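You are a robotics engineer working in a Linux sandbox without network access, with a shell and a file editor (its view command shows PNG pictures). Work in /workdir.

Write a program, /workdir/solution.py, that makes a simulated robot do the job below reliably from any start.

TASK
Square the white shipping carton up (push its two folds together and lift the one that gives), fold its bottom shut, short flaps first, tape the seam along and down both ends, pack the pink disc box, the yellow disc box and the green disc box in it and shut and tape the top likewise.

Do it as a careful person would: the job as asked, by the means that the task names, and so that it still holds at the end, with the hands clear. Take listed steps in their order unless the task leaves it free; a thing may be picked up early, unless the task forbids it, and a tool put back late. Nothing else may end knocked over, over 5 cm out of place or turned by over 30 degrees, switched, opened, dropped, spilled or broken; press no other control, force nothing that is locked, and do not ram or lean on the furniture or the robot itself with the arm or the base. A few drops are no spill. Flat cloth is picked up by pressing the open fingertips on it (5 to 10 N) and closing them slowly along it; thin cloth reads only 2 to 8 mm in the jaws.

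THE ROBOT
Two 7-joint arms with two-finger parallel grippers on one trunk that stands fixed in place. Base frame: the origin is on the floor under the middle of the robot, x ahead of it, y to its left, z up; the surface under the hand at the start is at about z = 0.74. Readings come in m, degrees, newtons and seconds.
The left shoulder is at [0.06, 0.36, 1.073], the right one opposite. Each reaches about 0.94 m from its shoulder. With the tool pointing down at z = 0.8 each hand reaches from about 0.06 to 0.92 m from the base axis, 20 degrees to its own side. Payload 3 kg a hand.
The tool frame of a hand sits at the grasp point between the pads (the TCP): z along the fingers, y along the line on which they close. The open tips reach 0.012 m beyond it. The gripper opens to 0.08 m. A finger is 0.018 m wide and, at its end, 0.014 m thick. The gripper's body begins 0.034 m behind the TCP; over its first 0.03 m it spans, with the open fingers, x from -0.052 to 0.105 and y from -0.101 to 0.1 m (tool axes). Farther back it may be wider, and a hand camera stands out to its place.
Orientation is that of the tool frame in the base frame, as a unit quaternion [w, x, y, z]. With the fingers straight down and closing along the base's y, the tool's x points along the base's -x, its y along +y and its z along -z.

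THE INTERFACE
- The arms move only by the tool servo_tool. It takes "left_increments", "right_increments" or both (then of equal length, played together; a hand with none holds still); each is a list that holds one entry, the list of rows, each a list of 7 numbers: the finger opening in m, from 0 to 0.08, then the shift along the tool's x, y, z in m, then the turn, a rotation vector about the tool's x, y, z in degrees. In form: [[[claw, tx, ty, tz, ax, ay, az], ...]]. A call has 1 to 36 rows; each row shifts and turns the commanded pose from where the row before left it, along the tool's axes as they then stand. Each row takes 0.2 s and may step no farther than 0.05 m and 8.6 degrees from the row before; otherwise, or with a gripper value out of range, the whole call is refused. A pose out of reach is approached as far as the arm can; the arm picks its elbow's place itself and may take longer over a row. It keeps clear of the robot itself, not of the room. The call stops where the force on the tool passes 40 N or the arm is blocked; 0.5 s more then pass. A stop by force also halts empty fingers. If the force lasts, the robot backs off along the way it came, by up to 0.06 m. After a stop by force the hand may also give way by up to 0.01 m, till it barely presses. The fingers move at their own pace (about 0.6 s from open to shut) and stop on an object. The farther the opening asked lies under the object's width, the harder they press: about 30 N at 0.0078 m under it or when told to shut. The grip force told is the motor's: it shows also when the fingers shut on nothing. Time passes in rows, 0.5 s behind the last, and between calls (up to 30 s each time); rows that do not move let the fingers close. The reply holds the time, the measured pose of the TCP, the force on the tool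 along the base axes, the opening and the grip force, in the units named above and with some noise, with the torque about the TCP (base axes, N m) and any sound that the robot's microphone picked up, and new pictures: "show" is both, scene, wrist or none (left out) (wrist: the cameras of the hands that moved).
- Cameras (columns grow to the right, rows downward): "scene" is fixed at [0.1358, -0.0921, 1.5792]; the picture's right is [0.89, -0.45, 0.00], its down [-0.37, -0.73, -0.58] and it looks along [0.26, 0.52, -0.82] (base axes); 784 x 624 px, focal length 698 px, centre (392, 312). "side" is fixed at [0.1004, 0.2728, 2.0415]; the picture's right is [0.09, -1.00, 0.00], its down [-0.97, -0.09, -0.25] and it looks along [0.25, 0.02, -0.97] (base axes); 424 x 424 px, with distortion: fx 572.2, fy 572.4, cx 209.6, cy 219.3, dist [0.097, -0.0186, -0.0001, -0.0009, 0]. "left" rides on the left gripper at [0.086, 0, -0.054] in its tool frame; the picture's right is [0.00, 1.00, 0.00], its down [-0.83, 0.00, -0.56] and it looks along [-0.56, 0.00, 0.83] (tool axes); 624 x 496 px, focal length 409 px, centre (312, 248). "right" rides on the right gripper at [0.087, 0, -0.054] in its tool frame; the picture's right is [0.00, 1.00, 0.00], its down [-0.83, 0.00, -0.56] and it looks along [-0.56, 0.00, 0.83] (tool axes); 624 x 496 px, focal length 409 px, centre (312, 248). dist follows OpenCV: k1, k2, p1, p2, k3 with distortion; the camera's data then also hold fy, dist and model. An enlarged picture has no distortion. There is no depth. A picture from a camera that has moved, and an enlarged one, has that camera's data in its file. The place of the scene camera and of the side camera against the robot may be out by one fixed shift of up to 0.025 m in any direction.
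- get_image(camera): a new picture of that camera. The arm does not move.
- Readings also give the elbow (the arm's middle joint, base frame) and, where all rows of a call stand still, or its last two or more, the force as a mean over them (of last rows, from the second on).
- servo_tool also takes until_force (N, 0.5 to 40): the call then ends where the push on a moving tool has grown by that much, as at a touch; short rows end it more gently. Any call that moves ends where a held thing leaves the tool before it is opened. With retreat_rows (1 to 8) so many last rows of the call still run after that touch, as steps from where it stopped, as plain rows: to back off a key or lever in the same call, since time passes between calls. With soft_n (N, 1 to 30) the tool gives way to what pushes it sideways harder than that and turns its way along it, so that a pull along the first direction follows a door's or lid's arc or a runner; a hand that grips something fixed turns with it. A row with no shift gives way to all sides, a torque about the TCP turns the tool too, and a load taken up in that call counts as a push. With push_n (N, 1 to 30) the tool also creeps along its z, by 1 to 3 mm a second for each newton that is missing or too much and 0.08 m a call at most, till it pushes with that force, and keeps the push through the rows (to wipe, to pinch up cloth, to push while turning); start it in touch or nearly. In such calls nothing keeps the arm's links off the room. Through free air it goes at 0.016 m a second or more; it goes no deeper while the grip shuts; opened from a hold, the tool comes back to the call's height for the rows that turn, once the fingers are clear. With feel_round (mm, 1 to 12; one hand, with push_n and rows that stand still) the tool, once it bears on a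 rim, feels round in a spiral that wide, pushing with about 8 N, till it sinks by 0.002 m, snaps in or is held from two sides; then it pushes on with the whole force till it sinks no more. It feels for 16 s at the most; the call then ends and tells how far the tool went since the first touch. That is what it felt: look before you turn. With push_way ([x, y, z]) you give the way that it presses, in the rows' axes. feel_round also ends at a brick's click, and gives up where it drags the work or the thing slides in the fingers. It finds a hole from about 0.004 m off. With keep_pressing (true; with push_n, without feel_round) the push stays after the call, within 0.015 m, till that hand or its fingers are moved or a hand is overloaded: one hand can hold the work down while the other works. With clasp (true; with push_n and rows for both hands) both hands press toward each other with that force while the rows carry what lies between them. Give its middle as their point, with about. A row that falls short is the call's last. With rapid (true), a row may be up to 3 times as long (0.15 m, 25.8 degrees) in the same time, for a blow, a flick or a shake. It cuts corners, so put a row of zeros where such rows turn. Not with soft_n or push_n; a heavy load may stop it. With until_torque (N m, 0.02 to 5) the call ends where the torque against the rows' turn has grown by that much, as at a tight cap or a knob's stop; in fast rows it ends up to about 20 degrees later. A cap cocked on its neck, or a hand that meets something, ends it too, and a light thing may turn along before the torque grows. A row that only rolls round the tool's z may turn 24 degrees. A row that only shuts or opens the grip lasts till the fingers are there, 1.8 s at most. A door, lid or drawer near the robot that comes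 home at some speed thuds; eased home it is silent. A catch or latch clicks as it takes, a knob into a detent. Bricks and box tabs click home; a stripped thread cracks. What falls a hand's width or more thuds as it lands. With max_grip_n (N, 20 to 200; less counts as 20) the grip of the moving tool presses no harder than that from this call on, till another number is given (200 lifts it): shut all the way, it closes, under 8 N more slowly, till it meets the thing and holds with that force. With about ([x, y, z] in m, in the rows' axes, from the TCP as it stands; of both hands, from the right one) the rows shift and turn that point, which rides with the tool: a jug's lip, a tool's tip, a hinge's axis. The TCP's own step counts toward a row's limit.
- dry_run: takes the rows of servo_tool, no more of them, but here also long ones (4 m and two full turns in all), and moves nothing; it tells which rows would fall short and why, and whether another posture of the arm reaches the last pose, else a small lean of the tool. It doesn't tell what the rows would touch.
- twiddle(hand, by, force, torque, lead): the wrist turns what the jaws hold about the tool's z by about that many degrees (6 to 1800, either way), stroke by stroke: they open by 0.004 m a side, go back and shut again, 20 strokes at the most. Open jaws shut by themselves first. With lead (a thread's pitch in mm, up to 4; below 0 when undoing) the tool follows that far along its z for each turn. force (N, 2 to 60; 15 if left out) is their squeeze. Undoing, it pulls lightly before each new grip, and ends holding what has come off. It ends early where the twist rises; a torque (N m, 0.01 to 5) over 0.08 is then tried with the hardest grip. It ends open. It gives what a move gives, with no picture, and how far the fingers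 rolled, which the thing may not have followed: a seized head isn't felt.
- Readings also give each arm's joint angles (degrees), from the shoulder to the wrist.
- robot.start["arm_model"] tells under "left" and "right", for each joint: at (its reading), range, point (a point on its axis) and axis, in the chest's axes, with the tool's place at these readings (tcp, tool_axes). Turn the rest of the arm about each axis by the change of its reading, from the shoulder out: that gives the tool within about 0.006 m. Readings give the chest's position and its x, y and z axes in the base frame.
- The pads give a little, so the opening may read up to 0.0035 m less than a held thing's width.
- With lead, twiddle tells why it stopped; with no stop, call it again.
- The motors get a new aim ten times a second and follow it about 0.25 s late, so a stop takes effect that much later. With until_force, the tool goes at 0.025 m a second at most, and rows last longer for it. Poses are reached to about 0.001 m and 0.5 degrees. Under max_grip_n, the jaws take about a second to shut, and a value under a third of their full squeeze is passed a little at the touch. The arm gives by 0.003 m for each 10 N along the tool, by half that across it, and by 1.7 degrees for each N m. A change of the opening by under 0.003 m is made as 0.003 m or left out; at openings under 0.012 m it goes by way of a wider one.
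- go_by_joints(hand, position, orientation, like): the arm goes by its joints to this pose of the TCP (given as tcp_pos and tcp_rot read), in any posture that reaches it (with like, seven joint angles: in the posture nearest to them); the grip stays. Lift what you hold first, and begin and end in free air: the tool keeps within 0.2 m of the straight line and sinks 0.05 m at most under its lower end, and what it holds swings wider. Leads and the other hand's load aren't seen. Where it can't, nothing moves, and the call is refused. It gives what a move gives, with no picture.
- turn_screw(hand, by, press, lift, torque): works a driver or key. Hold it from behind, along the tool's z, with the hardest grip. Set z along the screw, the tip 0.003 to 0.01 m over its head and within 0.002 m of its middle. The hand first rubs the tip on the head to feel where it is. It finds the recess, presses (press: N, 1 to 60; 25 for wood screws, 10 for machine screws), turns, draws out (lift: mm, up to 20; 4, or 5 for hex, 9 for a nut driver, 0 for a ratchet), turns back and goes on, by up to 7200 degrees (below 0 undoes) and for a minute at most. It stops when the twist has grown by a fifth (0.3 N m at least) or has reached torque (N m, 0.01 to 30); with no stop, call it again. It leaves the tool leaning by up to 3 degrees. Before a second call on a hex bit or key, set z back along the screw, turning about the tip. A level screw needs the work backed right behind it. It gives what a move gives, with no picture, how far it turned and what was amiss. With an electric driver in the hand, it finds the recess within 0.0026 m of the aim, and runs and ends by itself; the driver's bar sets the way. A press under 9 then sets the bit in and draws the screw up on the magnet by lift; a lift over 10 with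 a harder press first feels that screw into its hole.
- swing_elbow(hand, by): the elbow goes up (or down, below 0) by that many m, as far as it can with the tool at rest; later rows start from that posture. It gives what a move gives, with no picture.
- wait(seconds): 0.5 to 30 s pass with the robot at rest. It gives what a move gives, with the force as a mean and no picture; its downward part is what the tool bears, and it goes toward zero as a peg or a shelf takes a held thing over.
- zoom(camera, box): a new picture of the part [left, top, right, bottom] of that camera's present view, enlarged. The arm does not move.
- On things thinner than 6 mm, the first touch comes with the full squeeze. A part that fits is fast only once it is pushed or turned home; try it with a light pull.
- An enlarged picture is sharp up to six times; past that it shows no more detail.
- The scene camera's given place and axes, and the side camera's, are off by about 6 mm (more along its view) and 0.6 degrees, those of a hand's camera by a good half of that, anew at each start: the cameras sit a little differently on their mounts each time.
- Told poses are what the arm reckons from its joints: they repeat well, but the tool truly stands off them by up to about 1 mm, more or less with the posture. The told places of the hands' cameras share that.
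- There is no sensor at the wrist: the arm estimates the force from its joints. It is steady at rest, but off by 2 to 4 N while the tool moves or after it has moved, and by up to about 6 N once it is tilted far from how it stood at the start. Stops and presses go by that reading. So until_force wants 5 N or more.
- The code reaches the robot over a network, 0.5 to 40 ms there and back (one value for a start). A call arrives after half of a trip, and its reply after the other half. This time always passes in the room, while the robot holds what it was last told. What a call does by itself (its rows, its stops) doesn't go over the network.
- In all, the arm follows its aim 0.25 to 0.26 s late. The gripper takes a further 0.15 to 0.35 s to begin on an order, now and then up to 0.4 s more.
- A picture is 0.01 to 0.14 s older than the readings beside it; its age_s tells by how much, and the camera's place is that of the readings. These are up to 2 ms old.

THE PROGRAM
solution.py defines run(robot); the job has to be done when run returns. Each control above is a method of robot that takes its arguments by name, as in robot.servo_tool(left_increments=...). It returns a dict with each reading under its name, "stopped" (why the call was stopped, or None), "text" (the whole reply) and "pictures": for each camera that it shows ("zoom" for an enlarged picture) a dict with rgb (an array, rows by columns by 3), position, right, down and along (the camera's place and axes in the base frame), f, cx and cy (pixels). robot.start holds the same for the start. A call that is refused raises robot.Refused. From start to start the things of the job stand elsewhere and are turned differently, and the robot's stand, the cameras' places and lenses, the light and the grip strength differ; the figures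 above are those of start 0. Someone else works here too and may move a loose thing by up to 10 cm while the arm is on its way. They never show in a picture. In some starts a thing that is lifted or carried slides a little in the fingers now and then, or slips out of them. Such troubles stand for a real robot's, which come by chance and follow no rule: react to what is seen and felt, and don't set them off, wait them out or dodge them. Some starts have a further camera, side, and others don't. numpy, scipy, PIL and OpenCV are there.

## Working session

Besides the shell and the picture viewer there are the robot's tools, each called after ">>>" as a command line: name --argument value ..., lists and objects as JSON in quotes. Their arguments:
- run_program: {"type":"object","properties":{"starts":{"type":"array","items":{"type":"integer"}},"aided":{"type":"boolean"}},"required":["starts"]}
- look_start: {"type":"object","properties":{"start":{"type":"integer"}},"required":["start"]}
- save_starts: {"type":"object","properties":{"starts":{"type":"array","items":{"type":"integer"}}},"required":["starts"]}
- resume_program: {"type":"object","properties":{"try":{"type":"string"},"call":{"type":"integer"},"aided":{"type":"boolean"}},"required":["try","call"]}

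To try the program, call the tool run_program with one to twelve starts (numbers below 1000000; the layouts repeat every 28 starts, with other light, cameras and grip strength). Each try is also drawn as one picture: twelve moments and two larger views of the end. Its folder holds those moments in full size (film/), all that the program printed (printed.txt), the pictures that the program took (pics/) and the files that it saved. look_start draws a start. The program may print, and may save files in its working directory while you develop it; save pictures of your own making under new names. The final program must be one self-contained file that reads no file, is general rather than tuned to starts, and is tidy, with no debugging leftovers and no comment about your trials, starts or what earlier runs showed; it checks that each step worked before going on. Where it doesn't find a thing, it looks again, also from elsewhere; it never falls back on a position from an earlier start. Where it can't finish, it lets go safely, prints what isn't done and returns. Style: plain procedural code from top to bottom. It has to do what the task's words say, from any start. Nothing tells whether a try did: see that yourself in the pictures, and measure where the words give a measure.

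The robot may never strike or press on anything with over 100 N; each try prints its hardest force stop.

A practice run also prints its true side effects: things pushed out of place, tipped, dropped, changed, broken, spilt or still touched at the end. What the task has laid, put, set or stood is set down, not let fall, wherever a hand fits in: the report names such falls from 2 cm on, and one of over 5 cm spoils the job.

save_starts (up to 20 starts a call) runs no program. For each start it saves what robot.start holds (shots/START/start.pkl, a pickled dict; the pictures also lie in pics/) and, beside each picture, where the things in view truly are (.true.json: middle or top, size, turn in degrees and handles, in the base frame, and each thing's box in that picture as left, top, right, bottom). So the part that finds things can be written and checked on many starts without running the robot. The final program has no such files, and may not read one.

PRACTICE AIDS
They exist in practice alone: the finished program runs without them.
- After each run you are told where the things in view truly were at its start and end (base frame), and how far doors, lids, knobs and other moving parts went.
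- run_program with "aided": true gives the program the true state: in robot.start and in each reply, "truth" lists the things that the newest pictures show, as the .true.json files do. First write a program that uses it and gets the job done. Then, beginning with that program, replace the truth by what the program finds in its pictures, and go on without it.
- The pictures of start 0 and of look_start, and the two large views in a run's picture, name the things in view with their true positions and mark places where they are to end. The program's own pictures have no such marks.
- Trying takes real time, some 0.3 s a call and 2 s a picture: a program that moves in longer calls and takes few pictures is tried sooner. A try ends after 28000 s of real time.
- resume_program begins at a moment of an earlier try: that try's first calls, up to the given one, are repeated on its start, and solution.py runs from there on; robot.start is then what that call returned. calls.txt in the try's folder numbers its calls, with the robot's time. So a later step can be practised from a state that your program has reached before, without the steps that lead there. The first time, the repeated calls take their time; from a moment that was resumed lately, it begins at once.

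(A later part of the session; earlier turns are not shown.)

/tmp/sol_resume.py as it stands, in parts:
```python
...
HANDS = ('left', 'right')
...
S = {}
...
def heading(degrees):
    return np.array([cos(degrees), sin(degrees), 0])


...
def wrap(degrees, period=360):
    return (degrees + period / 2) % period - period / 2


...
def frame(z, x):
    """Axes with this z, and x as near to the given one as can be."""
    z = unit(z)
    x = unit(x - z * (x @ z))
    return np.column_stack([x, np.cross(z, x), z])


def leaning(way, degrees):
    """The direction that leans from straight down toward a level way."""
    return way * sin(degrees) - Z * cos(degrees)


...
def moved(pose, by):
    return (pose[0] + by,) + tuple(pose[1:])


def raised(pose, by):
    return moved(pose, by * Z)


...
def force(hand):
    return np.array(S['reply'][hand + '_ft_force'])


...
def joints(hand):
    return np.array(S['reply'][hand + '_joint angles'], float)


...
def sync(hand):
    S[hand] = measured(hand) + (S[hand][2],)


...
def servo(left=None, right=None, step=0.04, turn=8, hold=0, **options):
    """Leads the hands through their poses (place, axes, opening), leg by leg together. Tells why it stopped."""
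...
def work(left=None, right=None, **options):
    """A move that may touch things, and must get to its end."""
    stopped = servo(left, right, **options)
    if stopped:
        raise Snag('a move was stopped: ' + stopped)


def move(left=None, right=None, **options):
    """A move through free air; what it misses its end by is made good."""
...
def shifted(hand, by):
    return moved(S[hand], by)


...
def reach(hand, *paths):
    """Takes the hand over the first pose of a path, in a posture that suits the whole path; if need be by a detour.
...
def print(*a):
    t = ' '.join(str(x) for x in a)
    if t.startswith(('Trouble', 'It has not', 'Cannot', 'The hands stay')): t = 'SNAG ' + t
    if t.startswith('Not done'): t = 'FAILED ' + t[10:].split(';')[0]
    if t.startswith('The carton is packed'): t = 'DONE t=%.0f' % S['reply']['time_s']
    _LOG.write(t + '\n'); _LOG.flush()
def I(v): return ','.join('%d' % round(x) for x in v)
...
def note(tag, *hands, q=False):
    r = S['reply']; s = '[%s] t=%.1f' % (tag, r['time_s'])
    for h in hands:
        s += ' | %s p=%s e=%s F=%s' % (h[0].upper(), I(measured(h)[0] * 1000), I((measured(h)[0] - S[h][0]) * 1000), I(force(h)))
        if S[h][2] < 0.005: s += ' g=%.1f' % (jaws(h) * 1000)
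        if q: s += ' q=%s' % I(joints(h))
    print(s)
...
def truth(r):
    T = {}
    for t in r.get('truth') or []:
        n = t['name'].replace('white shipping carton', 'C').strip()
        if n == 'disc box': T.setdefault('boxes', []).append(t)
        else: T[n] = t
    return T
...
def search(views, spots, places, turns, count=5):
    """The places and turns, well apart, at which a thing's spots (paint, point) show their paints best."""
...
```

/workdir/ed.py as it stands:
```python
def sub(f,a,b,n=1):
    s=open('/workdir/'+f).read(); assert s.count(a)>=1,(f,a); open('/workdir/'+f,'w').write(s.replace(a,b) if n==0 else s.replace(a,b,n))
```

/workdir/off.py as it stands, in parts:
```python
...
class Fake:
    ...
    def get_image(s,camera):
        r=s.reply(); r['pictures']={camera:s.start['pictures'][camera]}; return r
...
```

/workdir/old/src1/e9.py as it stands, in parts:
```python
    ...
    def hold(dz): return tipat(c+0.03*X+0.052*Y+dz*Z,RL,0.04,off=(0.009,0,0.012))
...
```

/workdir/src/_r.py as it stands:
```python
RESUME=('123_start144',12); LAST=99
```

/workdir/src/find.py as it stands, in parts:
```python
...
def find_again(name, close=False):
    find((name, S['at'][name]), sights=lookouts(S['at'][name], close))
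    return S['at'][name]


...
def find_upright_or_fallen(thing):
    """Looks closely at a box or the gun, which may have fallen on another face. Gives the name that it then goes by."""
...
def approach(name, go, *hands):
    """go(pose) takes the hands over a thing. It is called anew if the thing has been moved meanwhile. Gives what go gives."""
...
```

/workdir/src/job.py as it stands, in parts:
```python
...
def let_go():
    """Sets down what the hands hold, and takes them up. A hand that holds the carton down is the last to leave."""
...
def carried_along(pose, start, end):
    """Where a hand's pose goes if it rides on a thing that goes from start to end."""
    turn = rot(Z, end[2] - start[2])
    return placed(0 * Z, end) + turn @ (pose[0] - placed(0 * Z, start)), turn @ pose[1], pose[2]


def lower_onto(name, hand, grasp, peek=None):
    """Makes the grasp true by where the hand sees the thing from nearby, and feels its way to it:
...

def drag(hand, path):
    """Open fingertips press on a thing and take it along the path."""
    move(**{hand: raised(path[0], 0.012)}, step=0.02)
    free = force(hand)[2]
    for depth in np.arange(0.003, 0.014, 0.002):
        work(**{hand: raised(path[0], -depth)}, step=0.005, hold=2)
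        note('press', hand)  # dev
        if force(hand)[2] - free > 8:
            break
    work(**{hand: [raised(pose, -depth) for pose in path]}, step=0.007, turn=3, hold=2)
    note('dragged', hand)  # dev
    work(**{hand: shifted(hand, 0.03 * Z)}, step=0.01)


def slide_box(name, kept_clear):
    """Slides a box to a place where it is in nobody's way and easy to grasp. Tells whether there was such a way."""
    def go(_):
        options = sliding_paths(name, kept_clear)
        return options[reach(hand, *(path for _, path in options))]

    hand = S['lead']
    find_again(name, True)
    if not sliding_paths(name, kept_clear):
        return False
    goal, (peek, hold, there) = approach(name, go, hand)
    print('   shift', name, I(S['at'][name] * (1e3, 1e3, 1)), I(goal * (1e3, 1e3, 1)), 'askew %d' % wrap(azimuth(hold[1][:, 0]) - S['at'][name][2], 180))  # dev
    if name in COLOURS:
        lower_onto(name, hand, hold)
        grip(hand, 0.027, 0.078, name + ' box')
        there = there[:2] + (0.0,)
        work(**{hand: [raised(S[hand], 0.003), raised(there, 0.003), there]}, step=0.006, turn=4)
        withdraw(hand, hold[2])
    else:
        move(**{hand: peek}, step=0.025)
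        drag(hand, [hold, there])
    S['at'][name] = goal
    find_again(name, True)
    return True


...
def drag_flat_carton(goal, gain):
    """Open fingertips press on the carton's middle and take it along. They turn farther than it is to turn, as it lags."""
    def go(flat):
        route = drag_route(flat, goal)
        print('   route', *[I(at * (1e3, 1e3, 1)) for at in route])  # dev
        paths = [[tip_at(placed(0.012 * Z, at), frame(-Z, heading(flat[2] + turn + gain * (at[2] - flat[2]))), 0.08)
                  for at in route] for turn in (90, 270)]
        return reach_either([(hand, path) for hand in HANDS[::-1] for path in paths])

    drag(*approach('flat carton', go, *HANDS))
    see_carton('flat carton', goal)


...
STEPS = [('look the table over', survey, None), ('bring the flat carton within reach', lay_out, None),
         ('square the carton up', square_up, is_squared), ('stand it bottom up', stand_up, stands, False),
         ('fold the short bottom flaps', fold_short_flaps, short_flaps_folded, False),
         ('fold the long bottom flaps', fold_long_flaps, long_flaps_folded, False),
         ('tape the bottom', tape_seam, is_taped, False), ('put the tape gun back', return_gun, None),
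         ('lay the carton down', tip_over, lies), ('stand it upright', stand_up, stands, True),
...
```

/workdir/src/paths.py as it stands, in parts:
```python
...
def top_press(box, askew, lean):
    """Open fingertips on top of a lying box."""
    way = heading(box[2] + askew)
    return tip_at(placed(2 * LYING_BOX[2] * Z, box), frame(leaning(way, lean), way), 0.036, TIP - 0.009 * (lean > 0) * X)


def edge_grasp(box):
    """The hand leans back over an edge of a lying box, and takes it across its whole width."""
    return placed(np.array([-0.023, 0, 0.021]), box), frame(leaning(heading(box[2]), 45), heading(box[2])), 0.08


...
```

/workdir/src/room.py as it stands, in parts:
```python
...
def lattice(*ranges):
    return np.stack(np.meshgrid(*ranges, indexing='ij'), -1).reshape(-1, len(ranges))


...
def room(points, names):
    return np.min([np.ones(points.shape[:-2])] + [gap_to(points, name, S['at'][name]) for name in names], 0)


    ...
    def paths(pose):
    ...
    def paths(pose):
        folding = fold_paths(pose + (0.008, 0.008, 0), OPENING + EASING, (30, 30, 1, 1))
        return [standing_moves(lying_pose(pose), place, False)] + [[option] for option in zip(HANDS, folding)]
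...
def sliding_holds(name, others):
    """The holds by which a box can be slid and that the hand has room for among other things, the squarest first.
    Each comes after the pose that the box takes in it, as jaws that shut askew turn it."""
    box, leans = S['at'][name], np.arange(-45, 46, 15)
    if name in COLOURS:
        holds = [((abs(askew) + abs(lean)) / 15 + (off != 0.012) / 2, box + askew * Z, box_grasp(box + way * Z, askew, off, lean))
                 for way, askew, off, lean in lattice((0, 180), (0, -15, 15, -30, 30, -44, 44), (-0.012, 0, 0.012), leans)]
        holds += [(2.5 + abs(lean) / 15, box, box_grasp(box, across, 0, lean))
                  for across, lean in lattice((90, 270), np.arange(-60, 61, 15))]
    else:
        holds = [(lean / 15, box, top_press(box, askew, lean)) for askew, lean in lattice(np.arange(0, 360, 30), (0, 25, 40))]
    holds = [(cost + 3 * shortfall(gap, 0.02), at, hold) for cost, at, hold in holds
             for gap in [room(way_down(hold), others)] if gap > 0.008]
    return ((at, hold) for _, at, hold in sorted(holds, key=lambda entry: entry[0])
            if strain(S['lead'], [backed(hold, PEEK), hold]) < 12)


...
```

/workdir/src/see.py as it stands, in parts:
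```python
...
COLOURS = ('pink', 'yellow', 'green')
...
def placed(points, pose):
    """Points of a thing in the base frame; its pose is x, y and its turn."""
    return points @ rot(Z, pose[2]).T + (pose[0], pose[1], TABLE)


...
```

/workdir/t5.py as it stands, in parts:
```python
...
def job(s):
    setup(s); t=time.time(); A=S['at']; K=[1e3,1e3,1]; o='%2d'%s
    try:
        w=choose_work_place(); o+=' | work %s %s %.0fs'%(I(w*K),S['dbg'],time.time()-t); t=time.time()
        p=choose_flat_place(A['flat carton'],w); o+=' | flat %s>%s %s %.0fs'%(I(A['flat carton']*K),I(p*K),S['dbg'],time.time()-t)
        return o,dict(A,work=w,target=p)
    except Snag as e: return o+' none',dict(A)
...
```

```bash
cd /workdir && head -70 runs/124_start144/log.txt | cut -c1-200
```

```text
== 12 pack the yellow box t=820 call=256 g=29 cpu=0
  see fallyell 405,329,162 q0.92 err -2,1,0
  see fallyell 405,328,163 q0.83 err -2,0,1
  again fallyell 405,328,162 q0.92 err -2,0,0
   shift fallen yellow 405,328,163 445,408,163 askew -90
[press] t=853.1 | L p=404,328,784 e=-1,0,3 F=0,1,10
     !! t=854.2 stopped in row 4 (left hand): the force on the tool passed its limit at 40 N (the readings are from after the stop); the commanded
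SNAG Trouble while trying to pack the yellow box: a move was stopped: stopped in row 4 (left hand): the force on the tool passed its limit at 40 N (the readings are from after the stop); the commanded
   <snag> ftf=-58 fbf=90 lbf=90 bbf=90 rbf=90 rw=90 btf=-58 | C 520,187,791 yaw 1 tilt 90
[snag] t=854.2 | L p=407,333,784 e=0,0,0 F=2,0,2 q=7,12,-2,163,3,5,-105 | R p=322,-166,1281 e=0,0,-1 F=0,0,-1 q=27,-47,4,131,8,86,-25
  see stancart 520,116,1,0,2,0,-57,-57 q0.72 err -1,0,0
     truth  ftf=-58 btf=-58 | C 520,187,791 yaw 1 tilt 90
     inside [0.0, 0.0]
     inside [0.0]
SNAG It has not worked to pack the yellow box.
  see fallyell 406,331,72 q0.81 err -1,1,0
  see fallyell 406,330,-18 q0.81 err -1,0,0
  again fallyell 406,330,-18 q0.91 err -1,0,0
   shift fallen yellow 406,330,-18 466,330,-33 askew -90
[press] t=905.9 | L p=406,330,784 e=0,0,3 F=0,-1,8
     !! t=907.5 stopped in row 6 (left hand): the force on the tool passed its limit at 40 N (the readings are from after the stop); the commanded
SNAG Trouble while trying to pack the yellow box: a move was stopped: stopped in row 6 (left hand): the force on the tool passed its limit at 40 N (the readings are from after the stop); the commanded
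   <snag> ftf=-58 fbf=90 lbf=90 rbf=90 bbf=90 rw=90 btf=-58 | C 520,187,791 yaw 1 tilt 90
[snag] t=907.5 | L p=426,330,784 e=0,0,0 F=0,0,0 q=17,13,-8,160,16,7,-119 | R p=323,-166,1282 e=0,0,0 F=0,0,0 q=27,-46,4,131,8,86,-25
  see stancart 520,116,1,0,2,0,-58,-58 q0.72 err -1,0,0
     truth  ftf=-58 btf=-58 | C 520,187,791 yaw 1 tilt 90
     inside [0.0, 0.0]
     inside [0.0]
SNAG It has not worked to pack the yellow box.
  see fallyell 424,331,-22 q0.78 err -1,0,0
  see fallyell 424,331,-23 q0.76 err -1,0,-1
  again fallyell 424,331,-22 q0.90 err -1,0,0
   shift fallen yellow 424,331,-23 464,411,-23 askew -90
[press] t=959.3 | L p=422,330,784 e=-1,-1,3 F=-1,-1,6
[press] t=960.4 | L p=423,330,784 e=-1,-1,5 F=-3,0,13
     !! t=963.2 stopped in row 12 (left hand): the force on the tool passed its limit at 40 N (the readings are from after the stop); the commande
SNAG Trouble while trying to pack the yellow box: a move was stopped: stopped in row 12 (left hand): the force on the tool passed its limit at 40 N (the readings are from after the stop); the commande
   <snag> ftf=-58 fbf=90 lbf=90 rbf=90 bbf=90 rw=90 btf=-58 | C 520,187,791 yaw 1 tilt 90
[snag] t=963.2 | L p=451,386,784 e=0,0,0 F=2,0,1 q=20,16,-18,155,27,11,-136 | R p=323,-167,1282 e=0,0,0 F=-1,0,0 q=27,-46,4,130,8,86,-25
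  see stancart 520,116,1,0,2,0,-57,-57 q0.72 err -1,0,0
     truth  ftf=-58 btf=-58 | C 520,187,791 yaw 1 tilt 90
     inside [0.0, 0.0]
     inside [0.0]
SNAG It has not worked to pack the yellow box.
  see fallyell 451,385,67 q0.86 err -2,0,-1
  see fallyell 452,385,-23 q0.75 err -1,0,-1
  again fallyell 452,385,-22 q0.76 err -1,0,0
   shift fallen yellow 452,385,-23 472,405,-23 askew 30
[press] t=1020.9 | L p=452,386,784 e=0,0,3 F=1,0,9
[press] t=1022.0 | L p=452,386,784 e=0,0,5 F=-1,1,15
     !! t=1023.9 stopped in row 7 (left hand): the force on the tool passed its limit at 40 N (the readings are from after the stop); the commanded
SNAG Trouble while trying to pack the yellow box: a move was stopped: stopped in row 7 (left hand): the force on the tool passed its limit at 40 N (the readings are from after the stop); the commanded
   <snag> ftf=-58 fbf=90 lbf=90 rbf=90 rw=90 bbf=90 btf=-58 | C 520,187,791 yaw 1 tilt 90
[snag] t=1023.9 | L p=470,404,784 e=0,0,0 F=2,0,2 q=2,17,-6,152,8,12,-184 | R p=322,-166,1283 e=0,0,1 F=0,1,0 q=26,-46,4,131,8,86,-25
  see stancart 520,116,1,0,2,0,-57,-57 q0.72 err -1,0,0
     truth  ftf=-58 btf=-58 | C 520,187,791 yaw 1 tilt 90
     inside [0.0, 0.0]
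     inside [0.0]
SNAG It has not worked to pack the yellow box.
  see fallyell 468,401,-22 q0.83 err -2,0,0
  see fallyell 469,401,-23 q0.80 err -1,0,-1
  again fallyell 468,401,-22 q0.84 err -2,0,0
   shift fallen yellow 469,401,-23 469,401,-23 askew 0
[press] t=1076.7 | L p=469,401,784 e=1,0,3 F=2,-2,8
[press] t=1077.8 | L p=469,401,784 e=1,0,5 F=0,-2,14
[dragged] t=1079.2 | L p=470,401,784 e=1,0,5 F=0,-2,15
  see fallyell 468,401,-22 q0.78 err -2,0,0
  see fallyell 468,401,68 q0.77 err -2,0,0
  see fallyell 468,401,158 q0.76 err -2,0,0
  again fallyell 469,400,157 q0.87 err -1,-1,-1
```

```bash
cd /workdir && cat mk.sh; cat > src/x2.py <<'EOF'

def experiment(colour):
    hand = 'left'
    name = find_upright_or_fallen(colour)
    box = S['at'][name]
    press = top_press(box, 90 - box[2] + wrap(box[2] - 90, 90), 0)
    reach(hand, [press]); move(left=raised(press, 0.012), step=0.02)
    here = 0 * Z
    for k, (opts, by) in enumerate([(dict(push_n=8, step=0.007), 0.06 * Y), (dict(push_n=8, step=0.007), -0.06 * Y), (dict(push_n=6, step=0.004), 0.06 * X), (dict(push_n=6, step=0.004), -0.06 * X),
                     (dict(step=0.003), 0.06 * Y), (dict(step=0.003), -0.06 * Y), (dict(step=0.007), 0.06 * X), (dict(soft_n=8, step=0.007), 0.03 * Y), (dict(push_n=10, step=0.01), 0.05 * Y)]):
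        p = moved(press, here)
        move(left=raised(p, 0.006), step=0.006)
        d = 0 if 'push_n' in opts else 0.003
        work(left=raised(p, -d), step=0.005, hold=2); note('press', hand)
        print(opts, servo(left=raised(moved(p, by), -d), hold=2, **opts)); note('end', hand, q=True)
        print('    ', [l for l in S['reply']['text'].split('\n') if 'hardest' in l or 'stops' in l])
        sync(hand); here = (S[hand][0] - press[0]) * (1, 1, 0)
        work(left=shifted(hand, 0.02 * Z), step=0.01)
        T = truth(S['robot'].get_image(camera='right')); print('    box', [I(np.array(b['centre']) * 1e3) for b in T.get('boxes', [])], 'hand', I(S[hand][0] * 1e3))
STEPS[12] = ('experiment', experiment, None, 'yellow')
EOF
echo "RESUME=('123_start144',12); LAST=12" > src/_r.py; ./mk.sh src/see.py src/paths.py src/room.py src/find.py src/job.py src/_r.py src/x1.py src/x2.py
```

```text
#!/bin/bash
cat src/core.py src/dev.py "$@" > solution.py; python3 -m py_compile solution.py
```

>>> resume_program --try "122_start144" --call 344 --aided true

```text
start 144: the program ran to its end; ended at 1042 s after 161 calls; force stops 15, the hardest at 40 N; side effects: yellow disc box on the floor; picture: runs/125_start144/film.png
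truly, at the start (base frame, m): disc box middle [0.506, 0.516, 0.778], turned 111.0 degrees; white shipping carton inside top [0.62, 0.213, 0.813], turned -165.0 degrees; disc box middle [0.417, 0.399, 0.778], turned -114.0 degrees; disc box middle [0.689, 0.491, 0.778], turned 152.0 degrees; white shipping carton right top flap middle [0.489, 0.047, 0.744], turned to -0.0 degrees (shut 90.0, open 0.0); white shipping carton right wall middle [0.467, 0.126, 0.744], turned to 2.0 degrees (shut 90.0, open 0.0); white shipping carton back top flap middle [0.519, 0.051, 0.75], turned to 0.0 degrees (shut 90.0, open 0.0); white shipping carton back wall middle [0.497, 0.134, 0.75], turned to 178.0 degrees (shut 90.0, open 0.0); white shipping carton right bottom flap middle [0.446, 0.206, 0.744], turned to -0.0 degrees (shut 90.0, open 0.0); white shipping carton back bottom flap middle [0.475, 0.217, 0.75], turned to 0.0 degrees (shut 90.0, open 0.0); red tape gun middle [0.589, -0.136, 0.769], turned 10.0 degrees; white shipping carton front top flap middle [0.654, 0.088, 0.741], turned to 0.0 degrees (shut 90.0, open 0.0); white shipping carton left top flap middle [0.682, 0.099, 0.747], turned to 0.0 degrees (shut 90.0, open 0.0); white shipping carton left wall middle [0.661, 0.178, 0.747], turned to 2.0 degrees (shut 90.0, open 0.0); white shipping carton front bottom flap middle [0.61, 0.253, 0.741], turned to 0.0 degrees (shut 90.0, open 0.0)
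truly, at the end (base frame, m): white shipping carton middle [0.52, 0.187, 0.791], turned 1.0 degrees; disc box middle [0.568, 0.145, 0.784], turned 1.0 degrees; white shipping carton inside top [0.521, 0.116, 0.747], turned 1.0 degrees; disc box middle [0.408, 0.098, 0.038], turned 19.0 degrees; disc box middle [0.689, 0.491, 0.778], turned 152.0 degrees; white shipping carton front top flap middle [0.519, 0.217, 0.86], turned to -58.3 degrees (shut 90.0, open 0.0); white shipping carton back top flap middle [0.522, 0.014, 0.86], turned to -58.0 degrees (shut 90.0, open 0.0); white shipping carton left top flap middle [0.419, 0.114, 0.873], turned to 0.7 degrees (shut 90.0, open 0.0); white shipping carton right top flap middle [0.622, 0.117, 0.873], turned to 1.1 degrees (shut 90.0, open 0.0); white shipping carton back wall middle [0.522, 0.044, 0.791], turned to 90.2 degrees (shut 90.0, open 0.0)
truly, parts that move: white shipping carton right top flap turns from 90 (shut) to 0 (open) degrees: -0 at the start, -0 to 1.1 on the way, 1.1 at the end; white shipping carton right wall turns from 90 (shut) to 0 (open) degrees: 2 at the start, 2 to 89.8 on the way, 89.8 at the end; white shipping carton back top flap turns from 90 (shut) to 0 (open) degrees: 0 at the start, -58 to 0 on the way, -58 at the end; white shipping carton back wall turns from 90 (shut) to 0 (open) degrees: 178 at the start, 90.2 to 178 on the way, 90.2 at the end; white shipping carton right bottom flap turns from 90 (shut) to 0 (open) degrees: -0 at the start, -0 to 89.8 on the way, 89.8 at the end; white shipping carton back bottom flap turns from 90 (shut) to 0 (open) degrees: 0 at the start, 0 to 90 on the way, 90 at the end; white shipping carton front top flap turns from 90 (shut) to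 0 (open) degrees: 0 at the start, -58.3 to 0 on the way, -58.3 at the end; white shipping carton left top flap turns from 90 (shut) to 0 (open) degrees: 0 at the start, 0 to 0.7 on the way, 0.7 at the end
```

```bash
cd /workdir && cut -c1-170 runs/125_start144/log.txt
```

```text
== 12 experiment t=820 call=256 g=29 cpu=0
  see fallyell 405,328,72 q0.92 err -2,0,0
[press] t=834.8 | L p=406,328,785 e=1,0,1 F=1,-2,0
     !! t=835.7 stopped in row 2 (left hand): the force on the tool passed its limit at 40 N (the readings are from after the stop); the commanded
{'push_n': 8, 'step': 0.007} stopped in row 2 (left hand): the force on the tool passed its limit at 40 N (the readings are from after the stop); the commanded pose is no
[end] t=835.7 | L p=406,331,784 e=0,0,0 F=1,-1,1 q=10,11,-3,163,10,5,-110
     ['stops so far: 3, the hardest at 40 N']
    box ['568,145,784', '407,329,756', '689,491,778'] hand 406,331,804
[press] t=839.1 | L p=406,331,784 e=0,0,0 F=2,-1,0
     !! t=840.2 stopped in row 3 (left hand): the force on the tool passed its limit at 40 N (the readings are from after the stop); the commanded
{'push_n': 8, 'step': 0.007} stopped in row 3 (left hand): the force on the tool passed its limit at 40 N (the readings are from after the stop); the commanded pose is no
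[end] t=840.2 | L p=406,322,784 e=0,0,0 F=1,-1,0 q=12,12,-4,163,8,5,-107
     ['stops so far: 4, the hardest at 40 N']
    box ['568,145,784', '407,322,756', '689,491,778'] hand 406,322,804
[press] t=843.6 | L p=406,322,784 e=1,0,0 F=1,0,1
     !! t=845.3 stopped in row 6 (left hand): the force on the tool passed its limit at 40 N (the readings are from after the stop); the commanded
{'push_n': 6, 'step': 0.004} stopped in row 6 (left hand): the force on the tool passed its limit at 40 N (the readings are from after the stop); the commanded pose is no
[end] t=845.3 | L p=425,322,784 e=0,0,0 F=2,1,2 q=12,13,-4,160,7,7,-107
     ['stops so far: 5, the hardest at 40 N']
    box ['568,145,784', '414,323,756', '689,491,778'] hand 425,322,804
[press] t=848.7 | L p=424,322,784 e=-1,0,0 F=-1,-1,4
     !! t=849.9 stopped in row 4 (left hand): the force on the tool passed its limit at 40 N (the readings are from after the stop); the commanded
{'push_n': 6, 'step': 0.004} stopped in row 4 (left hand): the force on the tool passed its limit at 40 N (the readings are from after the stop); the commanded pose is no
[end] t=849.9 | L p=416,321,784 e=0,0,0 F=2,0,1 q=12,12,-4,162,7,6,-107
     ['stops so far: 6, the hardest at 40 N']
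    box ['568,145,784', '407,323,756', '689,491,778'] hand 416,321,804
     !! t=853.1 stopped in row 3 (left hand): the force on the tool passed its limit at 40 N (the readings are from after the stop); the commanded
SNAG Trouble while trying to experiment: a move was stopped: stopped in row 3 (left hand): the force on the tool passed its limit at 40 N (the readings are from after the
   <snag> ftf=-58 fbf=90 lbf=90 bbf=90 rbf=90 rw=90 btf=-58 | C 520,187,791 yaw 1 tilt 90
[snag] t=853.1 | L p=416,321,784 e=0,0,0 F=1,1,1 q=11,12,-4,162,7,6,-107 | R p=323,-166,1281 e=0,0,-1 F=0,0,0 q=27,-47,4,131,8,86,-25
  see fallyell 406,323,73 q0.82 err -1,0,1
[press] t=877.0 | L p=406,324,785 e=0,1,1 F=1,0,1
     !! t=878.0 stopped in row 3 (left hand): the force on the tool passed its limit at 40 N (the readings are from after the stop); the commanded
{'push_n': 8, 'step': 0.007} stopped in row 3 (left hand): the force on the tool passed its limit at 40 N (the readings are from after the stop); the commanded pose is no
[end] t=878.0 | L p=406,330,784 e=0,0,0 F=2,-2,3 q=12,12,-4,163,10,5,-109
     ['stops so far: 8, the hardest at 40 N']
    box ['568,145,784', '407,323,756', '689,491,778'] hand 406,330,804
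[press] t=881.4 | L p=405,330,784 e=-1,0,0 F=1,-2,4
     !! t=882.3 stopped in row 2 (left hand): the force on the tool passed its limit at 40 N (the readings are from after the stop); the commanded
{'push_n': 8, 'step': 0.007} stopped in row 2 (left hand): the force on the tool passed its limit at 40 N (the readings are from after the stop); the commanded pose is no
[end] t=882.3 | L p=406,327,784 e=0,0,0 F=1,0,1 q=12,12,-4,163,10,5,-109
     ['stops so far: 9, the hardest at 40 N']
    box ['568,145,784', '407,323,756', '689,491,778'] hand 406,327,804
[press] t=885.7 | L p=407,327,784 e=1,0,0 F=-1,0,6
     !! t=887.5 stopped in row 7 (left hand): the force on the tool passed its limit at 40 N (the readings are from after the stop); the commanded
{'push_n': 6, 'step': 0.004} stopped in row 7 (left hand): the force on the tool passed its limit at 40 N (the readings are from after the stop); the commanded pose is no
[end] t=887.5 | L p=426,327,784 e=0,0,0 F=1,-1,2 q=12,13,-5,160,9,7,-108
     ['stops so far: 10, the hardest at 40 N']
    box ['568,145,784', '415,323,756', '689,491,778'] hand 426,327,804
     !! t=890.8 stopped in row 4 (left hand): the force on the tool passed its limit at 40 N (the readings are from after the stop); the commanded
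SNAG Trouble while trying to experiment: a move was stopped: stopped in row 4 (left hand): the force on the tool passed its limit at 40 N (the readings are from after the
   <snag> ftf=-58 fbf=90 lbf=90 rbf=90 bbf=90 rw=90 btf=-58 | C 520,187,791 yaw 1 tilt 90
[snag] t=890.8 | L p=426,327,784 e=0,0,0 F=0,-1,0 q=12,13,-4,160,8,7,-108 | R p=322,-166,1282 e=0,0,0 F=0,1,0 q=27,-47,4,131,8,86,-25
  see fallyell 414,323,-18 q0.82 err -1,0,0
[press] t=914.7 | L p=414,323,785 e=0,0,1 F=1,0,0
     !! t=916.1 stopped in row 5 (left hand): the force on the tool passed its limit at 40 N (the readings are from after the stop); the commanded
{'push_n': 8, 'step': 0.007} stopped in row 5 (left hand): the force on the tool passed its limit at 40 N (the readings are from after the stop); the commanded pose is no
[end] t=916.1 | L p=415,345,784 e=0,0,0 F=2,0,2 q=10,12,-5,162,10,6,-112
     ['stops so far: 12, the hardest at 40 N']
    box ['568,145,784', '416,338,756', '689,491,778'] hand 415,345,804
[press] t=919.5 | L p=415,344,784 e=1,-1,0 F=2,0,3
     !! t=920.9 stopped in row 5 (left hand): the force on the tool passed its limit at 40 N (the readings are from after the stop); the commanded
{'push_n': 8, 'step': 0.007} stopped in row 5 (left hand): the force on the tool passed its limit at 40 N (the readings are from after the stop); the commanded pose is no
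[end] t=920.9 | L p=415,324,784 e=0,0,0 F=-1,0,7 q=13,12,-5,162,10,6,-109
     ['stops so far: 13, the hardest at 40 N']
    box ['568,145,784', '416,325,756', '689,491,778'] hand 415,324,804
[press] t=924.4 | L p=416,324,784 e=0,0,0 F=2,0,1
     !! t=925.3 stopped in row 2 (left hand): the force on the tool passed its limit at 40 N (the readings are from after the stop); the commanded
{'push_n': 6, 'step': 0.004} stopped in row 2 (left hand): the force on the tool passed its limit at 40 N (the readings are from after the stop); the commanded pose is no
[end] t=925.3 | L p=418,324,784 e=0,0,0 F=1,-1,-1 q=13,12,-5,161,9,6,-109
     ['stops so far: 14, the hardest at 40 N']
    box ['568,145,784', '416,325,756', '689,491,778'] hand 418,324,804
[press] t=928.7 | L p=418,325,784 e=1,0,0 F=2,2,1
{'push_n': 6, 'step': 0.004} None
[end] t=932.6 | L p=359,324,784 e=1,0,0 F=3,1,6 q=10,8,0,171,10,0,-108
     ['stops so far: 14, the hardest at 40 N']
    box ['568,145,784', '371,324,756', '689,491,778'] hand 359,324,804
[press] t=937.3 | L p=359,324,784 e=0,0,3 F=-2,2,9
{'step': 0.003} None
[end] t=942.3 | L p=360,384,784 e=2,0,3 F=0,-5,8 q=-2,8,-1,171,7,0,-117
     ['stops so far: 14, the hardest at 40 N']
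    box ['568,145,784', '374,383,756', '689,491,778'] hand 360,384,804
     !! t=946.4 stopped in row 3 (left hand): the force on the tool passed its limit at 40 N (the readings are from after the stop); the commanded
SNAG Trouble while trying to experiment: a move was stopped: stopped in row 3 (left hand): the force on the tool passed its limit at 40 N (the readings are from after the
   <snag> ftf=-58 fbf=90 lbf=90 bbf=90 rbf=90 rw=90 btf=-58 | C 520,187,791 yaw 1 tilt 90
[snag] t=946.4 | L p=360,384,784 e=0,0,0 F=0,0,0 q=1,8,-2,171,12,1,-121 | R p=322,-167,1282 e=0,0,0 F=1,0,0 q=27,-47,4,131,8,86,-25
  see fallyell 372,382,161 q0.85 err -2,-1,0
[press] t=970.4 | L p=373,382,785 e=0,-1,1 F=1,0,0
     !! t=971.3 stopped in row 2 (left hand): the force on the tool passed its limit at 40 N (the readings are from after the stop); the commanded
{'push_n': 8, 'step': 0.007} stopped in row 2 (left hand): the force on the tool passed its limit at 40 N (the readings are from after the stop); the commanded pose is no
[end] t=971.3 | L p=373,385,784 e=0,0,0 F=0,-2,2 q=5,9,-4,168,19,3,-127
     ['stops so far: 16, the hardest at 40 N']
    box ['568,145,784', '374,383,756', '689,491,778'] hand 373,385,804
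[press] t=974.7 | L p=374,385,784 e=1,1,0 F=2,0,3
{'push_n': 8, 'step': 0.007} None
[end] t=977.4 | L p=374,325,784 e=1,0,0 F=2,2,8 q=17,10,-5,168,20,2,-116
     ['stops so far: 16, the hardest at 40 N']
    box ['568,145,784', '375,328,756', '689,491,778'] hand 374,325,804
[press] t=981.8 | L p=374,324,784 e=1,0,0 F=2,1,1
     !! t=983.9 stopped in row 9 (left hand): the force on the tool passed its limit at 40 N (the readings are from after the stop); the commanded
{'push_n': 6, 'step': 0.004} stopped in row 9 (left hand): the force on the tool passed its limit at 40 N (the readings are from after the stop); the commanded pose is no
[end] t=983.9 | L p=401,325,784 e=0,0,0 F=1,0,2 q=18,11,-7,164,18,5,-116
     ['stops so far: 17, the hardest at 40 N']
    box ['568,145,784', '392,328,756', '689,491,778'] hand 401,325,804
[press] t=987.3 | L p=400,325,784 e=0,0,0 F=1,-1,4
{'push_n': 6, 'step': 0.004} None
[end] t=991.2 | L p=341,325,786 e=1,0,2 F=4,-1,6 q=10,7,4,174,22,-1,-117
     ['stops so far: 17, the hardest at 40 N']
     ?? t=994.9 left drift from 10,7,4,174,22,-1,-117 to 107,26,-77,168,77,26,-154 not 24,0,-16,176,4,4,-105
     !! t=994.9 heard: thud
    box ['568,145,784', '408,98,38', '689,491,778'] hand 341,325,806
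[press] t=998.3 | L p=341,324,781 e=-1,0,0 F=1,0,0
{'step': 0.003} None
[end] t=1003.2 | L p=340,384,781 e=-1,-1,0 F=0,-1,0 q=86,32,-66,165,88,29,-173
     ['stops so far: 17, the hardest at 40 N']
    box ['568,145,784', '408,98,38', '689,491,778'] hand 340,384,801
[press] t=1006.5 | L p=340,384,781 e=0,0,0 F=1,0,0
{'step': 0.003} None
[end] t=1011.4 | L p=341,325,781 e=1,1,0 F=0,1,2 q=94,28,-63,165,86,25,-161
     ['stops so far: 17, the hardest at 40 N']
    box ['568,145,784', '408,98,38', '689,491,778'] hand 341,325,801
[press] t=1014.7 | L p=341,325,780 e=0,0,-1 F=2,1,1
{'step': 0.007} None
[end] t=1017.4 | L p=401,325,781 e=0,0,0 F=2,0,0 q=86,34,-62,156,79,30,-158
     ['stops so far: 17, the hardest at 40 N']
    box ['568,145,784', '408,98,38', '689,491,778'] hand 401,325,801
[press] t=1020.7 | L p=401,325,781 e=0,0,0 F=2,0,1
{'soft_n': 8, 'step': 0.007} None
[end] t=1022.6 | L p=401,355,781 e=1,0,0 F=0,-2,0 q=81,34,-62,156,80,30,-164
     ['stops so far: 17, the hardest at 40 N']
    box ['568,145,784', '408,98,38', '689,491,778'] hand 401,355,801
[press] t=1025.8 | L p=401,354,784 e=0,0,0 F=2,1,0
{'push_n': 10, 'step': 0.01} None
[end] t=1027.8 | L p=402,406,764 e=0,1,-20 F=2,0,1 q=68,37,-57,154,84,30,-175
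     ['stops so far: 17, the hardest at 40 N']
    box ['568,145,784', '408,98,38', '689,491,778'] hand 402,406,784
FAILED pack the green box
```

```bash
cd /workdir && python3 - <<'EOF'
from ed import sub
sub('src/paths.py', '''def edge_grasp(box):
    """The hand leans back over an edge of a lying box, and takes it across its whole width."""
    return placed(np.array([-0.023, 0, 0.021]), box), frame(leaning(heading(box[2]), 45), heading(box[2])), 0.08
''', '''def edge_grasp(box, off=-0.023, lean=45):
    """The hand leans back over an edge of a lying box, and takes it across its whole width."""
    return placed(np.array([off, 0, 0.021]), box), frame(leaning(heading(box[2]), lean), heading(box[2])), 0.08
''')
sub('src/room.py', '''        holds = [(lean / 15, box, top_press(box, askew, lean)) for askew, lean in lattice(np.arange(0, 360, 30), (0, 25, 40))]
''', '''        holds = [(abs(lean) / 15 + 40 * abs(off), box, edge_grasp(box + way * Z, off, lean))
                 for way, off, lean in lattice((0, 90, 180, 270), (-0.02, 0, 0.02), leans)]
        holds += [(6 + lean / 15, box, top_press(box, askew, lean)) for askew, lean in lattice(range(0, 360, 30), (0, 25, 40))]
''')
sub('src/job.py', '''    if name in COLOURS:
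        lower_onto(name, hand, hold)
''', '''    if hold[2] > 0.05:
        lower_onto(name, hand, hold)
''')
sub('src/job.py', '''def drag(hand, path):
    """Open fingertips press on a thing and take it along the path."""
    move(**{hand: raised(path[0], 0.012)}, step=0.02)
    free = force(hand)[2]
    for depth in np.arange(0.003, 0.014, 0.002):
        work(**{hand: raised(path[0], -depth)}, step=0.005, hold=2)
''', '''def drag(hand, path, step=0.002):
    """Open fingertips press on a thing and take it along the path; slowly, if it is hard."""
    move(**{hand: raised(path[0], 0.012)}, step=0.02)
    free = force(hand)[2]
    for depth in np.arange(0.003, 0.014, 0.002):
        work(**{hand: raised(path[0], -depth)}, step=0.7 * step, hold=2)
''')
sub('src/job.py', '''for pose in path]}, step=0.007, turn=3, hold=2)''', '''for pose in path]}, step=step, turn=430 * step, hold=2)''')
sub('src/job.py', '''    drag(*approach('flat carton', go, *HANDS))''', '''    drag(*approach('flat carton', go, *HANDS), step=0.007)''')
EOF
cat > src/x2.py <<'EOF'

def experiment(colour):
    hand = 'left'
    name = find_upright_or_fallen(colour)
    for k, (by, turn, lean) in enumerate([(0.04 * X + 0.06 * Y, 0, 0), (-0.03 * X - 0.05 * Y, 20, 0), (0.06 * X, -20, 25), (0.05 * Y - 0.04 * X, 0, 40), (0.04 * X - 0.04 * Y, 15, 0)]):
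        box = S['at'][name]
        press = top_press(box, (90 if lean == 0 else -90) - box[2], lean); goal = box + (by[0], by[1], turn)
        path = [press, carried_along(press, box, goal)]
        reach(hand, path)
        try: drag(hand, path)
        except Snag as e: print(e); let_go()
        print('goal', I(goal * (1e3, 1e3, 1)), I(joints(hand))); S['at'][name] = goal; find_again(name, True)
STEPS[12] = ('experiment', experiment, None, 'yellow')
EOF
echo "RESUME=('123_start144',12); LAST=12" > src/_r.py; ./mk.sh src/see.py src/paths.py src/room.py src/find.py src/job.py src/_r.py src/x1.py src/x2.py
```

```text
(no output)
```

>>> resume_program --try "122_start144" --call 344

```text
start 144: the program ran to its end; ended at 1269 s after 210 calls; force stops 0; side effects: none; picture: runs/126_start144/film.png
truly, at the start (base frame, m): disc box middle [0.506, 0.516, 0.778], turned 111.0 degrees; white shipping carton inside top [0.62, 0.213, 0.813], turned -165.0 degrees; disc box middle [0.417, 0.399, 0.778], turned -114.0 degrees; disc box middle [0.689, 0.491, 0.778], turned 152.0 degrees; white shipping carton right top flap middle [0.489, 0.047, 0.744], turned to -0.0 degrees (shut 90.0, open 0.0); white shipping carton right wall middle [0.467, 0.126, 0.744], turned to 2.0 degrees (shut 90.0, open 0.0); white shipping carton back top flap middle [0.519, 0.051, 0.75], turned to 0.0 degrees (shut 90.0, open 0.0); white shipping carton back wall middle [0.497, 0.134, 0.75], turned to 178.0 degrees (shut 90.0, open 0.0); white shipping carton right bottom flap middle [0.446, 0.206, 0.744], turned to -0.0 degrees (shut 90.0, open 0.0); white shipping carton back bottom flap middle [0.475, 0.217, 0.75], turned to 0.0 degrees (shut 90.0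, open 0.0); red tape gun middle [0.589, -0.136, 0.769], turned 10.0 degrees; white shipping carton front top flap middle [0.654, 0.088, 0.741], turned to 0.0 degrees (shut 90.0, open 0.0); white shipping carton left top flap middle [0.682, 0.099, 0.747], turned to 0.0 degrees (shut 90.0, open 0.0); white shipping carton left wall middle [0.661, 0.178, 0.747], turned to 2.0 degrees (shut 90.0, open 0.0); white shipping carton front bottom flap middle [0.61, 0.253, 0.741], turned to 0.0 degrees (shut 90.0, open 0.0)
truly, at the end (base frame, m): white shipping carton middle [0.52, 0.187, 0.791], turned 1.0 degrees; disc box middle [0.568, 0.145, 0.784], turned 1.0 degrees; white shipping carton inside top [0.521, 0.116, 0.747], turned 1.0 degrees; disc box middle [0.762, 0.38, 0.756], turned 155.0 degrees; disc box middle [0.69, 0.496, 0.778], turned 158.0 degrees; white shipping carton front top flap middle [0.519, 0.217, 0.86], turned to -58.3 degrees (shut 90.0, open 0.0); white shipping carton back top flap middle [0.522, 0.014, 0.86], turned to -58.0 degrees (shut 90.0, open 0.0); white shipping carton left top flap middle [0.419, 0.114, 0.873], turned to 0.7 degrees (shut 90.0, open 0.0); white shipping carton right top flap middle [0.622, 0.117, 0.873], turned to 1.1 degrees (shut 90.0, open 0.0); white shipping carton back wall middle [0.522, 0.044, 0.791], turned to 90.2 degrees (shut 90.0, open 0.0)
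truly, parts that move: white shipping carton right top flap turns from 90 (shut) to 0 (open) degrees: -0 at the start, -0 to 1.1 on the way, 1.1 at the end; white shipping carton right wall turns from 90 (shut) to 0 (open) degrees: 2 at the start, 2 to 89.8 on the way, 89.8 at the end; white shipping carton back top flap turns from 90 (shut) to 0 (open) degrees: 0 at the start, -58 to 0 on the way, -58 at the end; white shipping carton back wall turns from 90 (shut) to 0 (open) degrees: 178 at the start, 90.2 to 178 on the way, 90.2 at the end; white shipping carton right bottom flap turns from 90 (shut) to 0 (open) degrees: -0 at the start, -0 to 89.8 on the way, 89.8 at the end; white shipping carton back bottom flap turns from 90 (shut) to 0 (open) degrees: 0 at the start, 0 to 90 on the way, 90 at the end; white shipping carton front top flap turns from 90 (shut) to 0 (open) degrees: 0 at the start, -58.3 to 0 on the way, -58.3 at the end; white shipping carton left top flap turns from 90 (shut) to 0 (open) degrees: 0 at the start, 0 to 0.7 on the way, 0.7 at the end
```

```bash
cd /workdir && cut -c1-150 runs/126_start144/log.txt | head -50
```

```text
== 12 experiment t=820 call=256 g=29 cpu=0
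  see fallyell 405,329,162 q0.92 
[press] t=836.2 | L p=405,328,784 e=0,0,3 F=-1,0,13
[dragged] t=845.3 | L p=446,386,784 e=1,-2,3 F=-2,-5,12
goal 445,389,162 0,9,-3,158,3,13,-97
  see fallyell 445,386,72 q0.80 
[press] t=862.3 | L p=446,385,784 e=1,-1,3 F=-2,1,12
[dragged] t=869.4 | L p=417,337,784 e=2,0,3 F=3,4,12
goal 415,336,92 19,6,-13,163,7,11,-71
  see fallyell 416,337,1 q0.91 
[press] t=885.9 | L p=417,334,787 e=1,0,3 F=-1,-3,11
[dragged] t=893.0 | L p=475,335,787 e=1,1,3 F=-5,-2,14
goal 476,337,-19 -10,15,8,144,37,37,36
  see fallyell 474,338,-18 q0.81 
SNAG Trouble while trying to experiment: the left arm has no posture for the next move.
   <snag>
[snag] t=899.6 | L p=360,338,1097 e=1,1,-1 F=1,-1,0 q=-2,-43,5,152,4,77,0 | R p=323,-166,1281 e=1,0,-1 F=0,1,-1 q=27,-47,4,131,8,86,-25
  see fallyell 475,338,72 q0.82 
[press] t=918.4 | L p=475,340,784 e=0,1,3 F=0,0,5
[press] t=919.7 | L p=475,340,784 e=0,1,5 F=-2,0,11
[dragged] t=928.8 | L p=516,397,784 e=1,-2,5 F=-1,-2,9
goal 515,398,72 7,16,-10,145,9,19,-101
  see fallyell 515,396,72 q0.81 
[press] t=946.5 | L p=516,396,784 e=1,0,3 F=1,-1,8
[press] t=947.9 | L p=516,396,784 e=1,0,5 F=2,0,12
[dragged] t=955.0 | L p=488,347,784 e=3,1,5 F=4,3,12
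goal 485,346,92 22,14,-17,151,14,17,-78
  see fallyell 487,346,-1 q0.92 
[press] t=971.4 | L p=488,343,786 e=1,0,3 F=-1,-3,10
[dragged] t=978.5 | L p=547,345,786 e=1,1,3 F=-4,1,9
goal 547,346,-21 -1,22,-2,130,36,44,37
  see fallyell 547,348,-19 q0.80 
SNAG Trouble while trying to experiment: the left arm has no posture for the next move.
   <snag>
[snag] t=985.3 | L p=431,346,1098 e=1,0,0 F=1,1,-1 q=8,-29,-5,142,-2,72,4 | R p=322,-167,1282 e=0,0,0 F=0,0,0 q=27,-47,4,131,8,86,-25
  see fallyell 546,348,-19 q0.80 
[press] t=1005.7 | L p=546,348,784 e=0,0,3 F=-1,-1,9
[dragged] t=1014.7 | L p=588,406,784 e=2,-2,3 F=-2,-3,9
goal 586,408,-19 9,24,-13,131,13,26,-104
  see fallyell 587,406,70 q0.78 
[press] t=1031.7 | L p=588,405,784 e=1,-1,3 F=-2,0,7
[press] t=1033.1 | L p=588,405,784 e=1,-1,5 F=-4,0,12
[dragged] t=1040.2 | L p=560,357,784 e=3,1,5 F=3,4,11
goal 557,356,90 21,22,-18,137,18,23,-82
  see fallyell 559,356,88 q0.92 
[press] t=1058.4 | L p=559,352,787 e=0,-1,3 F=0,-1,8
[press] t=1059.8 | L p=559,352,786 e=0,-1,5 F=-2,-2,13
[dragged] t=1066.9 | L p=618,352,786 e=0,-1,5 F=-3,-3,13
goal 619,356,68 7,32,-12,115,38,52,37
  see fallyell 618,357,70 q0.78 
```

```bash
cd /workdir && python3 - <<'EOF'
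from ed import sub
sub('src/paths.py', '''def edge_grasp(box, off=-0.023, lean=45):
    """The hand leans back over an edge of a lying box, and takes it across its whole width."""
    return placed(np.array([off, 0, 0.021]), box), frame(leaning(heading(box[2]), lean), heading(box[2])), 0.08
''','''def edge_grasp(box):
    """The hand leans back over an edge of a lying box, and takes it across its whole width."""
    return placed(np.array([-0.023, 0, 0.021]), box), frame(leaning(heading(box[2]), 45), heading(box[2])), 0.08
''')
sub('src/room.py', '''        holds = [(abs(lean) / 15 + 40 * abs(off), box, edge_grasp(box + way * Z, off, lean))
                 for way, off, lean in lattice((0, 90, 180, 270), (-0.02, 0, 0.02), leans)]
        holds += [(6 + lean / 15, box, top_press(box, askew, lean)) for askew, lean in lattice(range(0, 360, 30), (0, 25, 40))]
''','''        holds = [(lean / 15, box, top_press(box, askew, lean)) for askew, lean in lattice(np.arange(0, 360, 30), (0, 25, 40))]
''')
sub('src/job.py', '''    if hold[2] > 0.05:
        lower_onto(name, hand, hold)
''', '''    if name in COLOURS:
        lower_onto(name, hand, hold)
''')
EOF
timeout 560 python3 t52.py 1 2>&1 | cut -c1-200
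```

```text
 1/1 SNAG the pink box cannot be taken 527,312,26 cart 558,116,0 113s | 527,312,26 607,312,26  ; 607,312,26 607,312,26  ; 607,312,26 607,312,26  ; 607,312,26 607,312,26  ; 607,312,26 607,312,26  ; 607
 2/1 SNAG the yellow box cannot be taken 513,289,89 cart 558,103,0 23s | 513,289,89 513,289,134  ; 513,289,134 513,289,134  ; 513,289,134 513,289,134  ; 513,289,134 513,289,134  ; 513,289,134 513,289,
 3/1 ok 546,299,77 cart 508,103,6 9s | 546,299,77 546,319,62  ; right 546,319,62 426,399,332
 4/1 ok 680,405,51 cart 518,118,1 19s | 680,405,51 680,405,66  ; right 680,405,66 680,485,396
 5/1 ok 460,448,55 cart 526,128,0 27s | 460,448,55 440,488,70  ; right 440,488,70 440,488,250
 6/1 ok 592,407,29 cart 538,129,0 24s | 592,407,29 592,387,29  ; right 592,387,29 712,427,269
 7/1 ok 478,326,44 cart 508,78,0 3s | right 478,326,44 478,366,314
 8/1 SNAG the pink box cannot be taken 672,-106,40 cart 630,-266,-12 0s | 
 9/1 ok 582,441,49 cart 521,136,0 22s | 582,441,49 582,481,49  ; right 582,481,49 502,441,109
10/1 SNAG the yellow box cannot be taken 585,250,22 cart 587,103,0 0s | 
11/1 SNAG the yellow box cannot be taken 487,253,69 cart 542,119,0 0s | 
12/1 SNAG the pink box cannot be taken 507,283,28 cart 554,100,0 39s | 507,283,28 507,283,43  ; 507,283,43 507,283,43  ; 507,283,43 507,283,43  ; 507,283,43 507,283,43  ; 507,283,43 507,283,43  ; 507,
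13/1 SNAG the pink box cannot be taken 553,228,41 cart 525,83,0 0s | 
14/1 ok 451,425,55 cart 554,128,-6 24s | 451,425,55 451,465,70  ; right 451,465,70 491,425,100
15/1 SNAG the yellow box cannot be taken 497,235,0 cart 524,84,-1 0s | 
16/1 SNAG the pink box cannot be taken 669,262,86 cart 550,102,-1 106s | green 633,347,15 613,427,15  ; 669,262,86 709,242,71  ; 709,242,71 709,242,71  ; 709,242,71 709,242,71  ; 709,242,71 709,242,71
17/1 ok 432,530,46 cart 537,117,5 18s | 432,530,46 472,490,61  ; right 472,490,61 512,370,241
18/1 SNAG the yellow box cannot be taken 657,280,39 cart 528,101,0 98s | 657,280,39 797,420,84  ; 797,420,84 797,420,84  ; 797,420,84 797,420,84  ; 797,420,84 797,420,84  ; 797,420,84 797,420,84  ; 79
19/1 ok 630,477,50 cart 519,133,0 5s | right 630,477,50 510,397,110
20/1 SNAG the pink box cannot be taken 522,290,31 cart 503,111,0 53s | 522,290,31 482,290,31  ; 482,290,31 482,290,31  ; 482,290,31 482,290,31  ; 482,290,31 482,290,31  ; 482,290,31 482,290,31  ; 482,
21/1 SNAG the pink box cannot be taken 456,269,53 cart 524,103,1 0s | 
22/1 ok 718,359,74 cart 541,78,0 4s | right 718,359,74 598,399,344
23/1 SNAG the pink box cannot be taken 544,303,21 cart 551,116,0 89s | 544,303,21 544,363,-24  ; 544,363,-24 544,363,-24  ; 544,363,-24 544,363,-24  ; 544,363,-24 544,363,-24  ; 544,363,-24 544,363,-2
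24/1 ok 560,296,89 cart 552,93,0 16s | 560,296,89 560,356,89  ; right 560,356,89 560,356,239
26/1 ok 475,438,48 cart 519,97,0 4s | right 475,438,48 635,318,108
27/1 ok 380,321,28 cart 492,116,0 22s | 380,321,28 380,341,28  ; right 380,341,28 500,381,238
```

```bash
cd /workdir && python3 - <<'EOF'
import glob,re
n=0
for p in sorted(glob.glob('runs/1[012]*_start*/log.txt')+glob.glob('runs/09*_start*/log.txt')):
    L=open(p).read().split('\n')
    if not any(l.startswith('== 0') for l in L): continue
    n+=any(l.startswith('== 13') for l in L)
    for i,l in enumerate(L):
        if 'SNAG' in l and 'pack the' in l and 'left the tool' in l:
            pos=next((re.search(r'L p=(\S+)',x).group(1) for x in L[i:i+4] if x.startswith('[snag]')),'')
            cart=next((x.split()[2] for x in L[i:i+8] if 'see stancart' in x),'').split(',')[:2]
            nxt=next((x.strip()[:30] for x in L[i:i+14] if re.match(r'\s*(see (fall|pink|yell|gree)|== )',x)),'')
            print(p[5:-8],'hand',pos,'cart',','.join(cart),'|',nxt)
print(n)
EOF
```

```text
096_start58 hand 641,426,902 cart 554,101 | see pink 640,426,118 q0.79 err
096_start58 hand 643,415,910 cart 554,101 | see pink 637,414,120 q0.77 err
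096_start65 hand 440,417,988 cart 543,132 | see pink 423,408,156 q0.67 err
096_start65 hand 413,412,865 cart 543,132 | see pink 420,408,159 q0.71 err
104_start66 hand 641,436,1032 cart 590,101 | see gree 636,425,121 q0.75 err
104_start74 hand 582,311,1095 cart 526,86 | see gree 594,317,106 q0.67 err
111_start99 hand 541,371,891 cart 524,84 | see yell 564,367,183 q0.87 err
118_start101 hand 575,349,1096 cart 538,116 | see gree 583,346,-23 q0.62 err
118_start104 hand 508,471,1084 cart 503,110 | see gree 530,478,19 q0.70 err 
123_start139 hand 426,255,1094 cart 493,114 | see yell 409,319,84 q0.75
123_start139 hand 510,413,1094 cart 492,112 | see fallgree 452,338,70 q0.71
55
```

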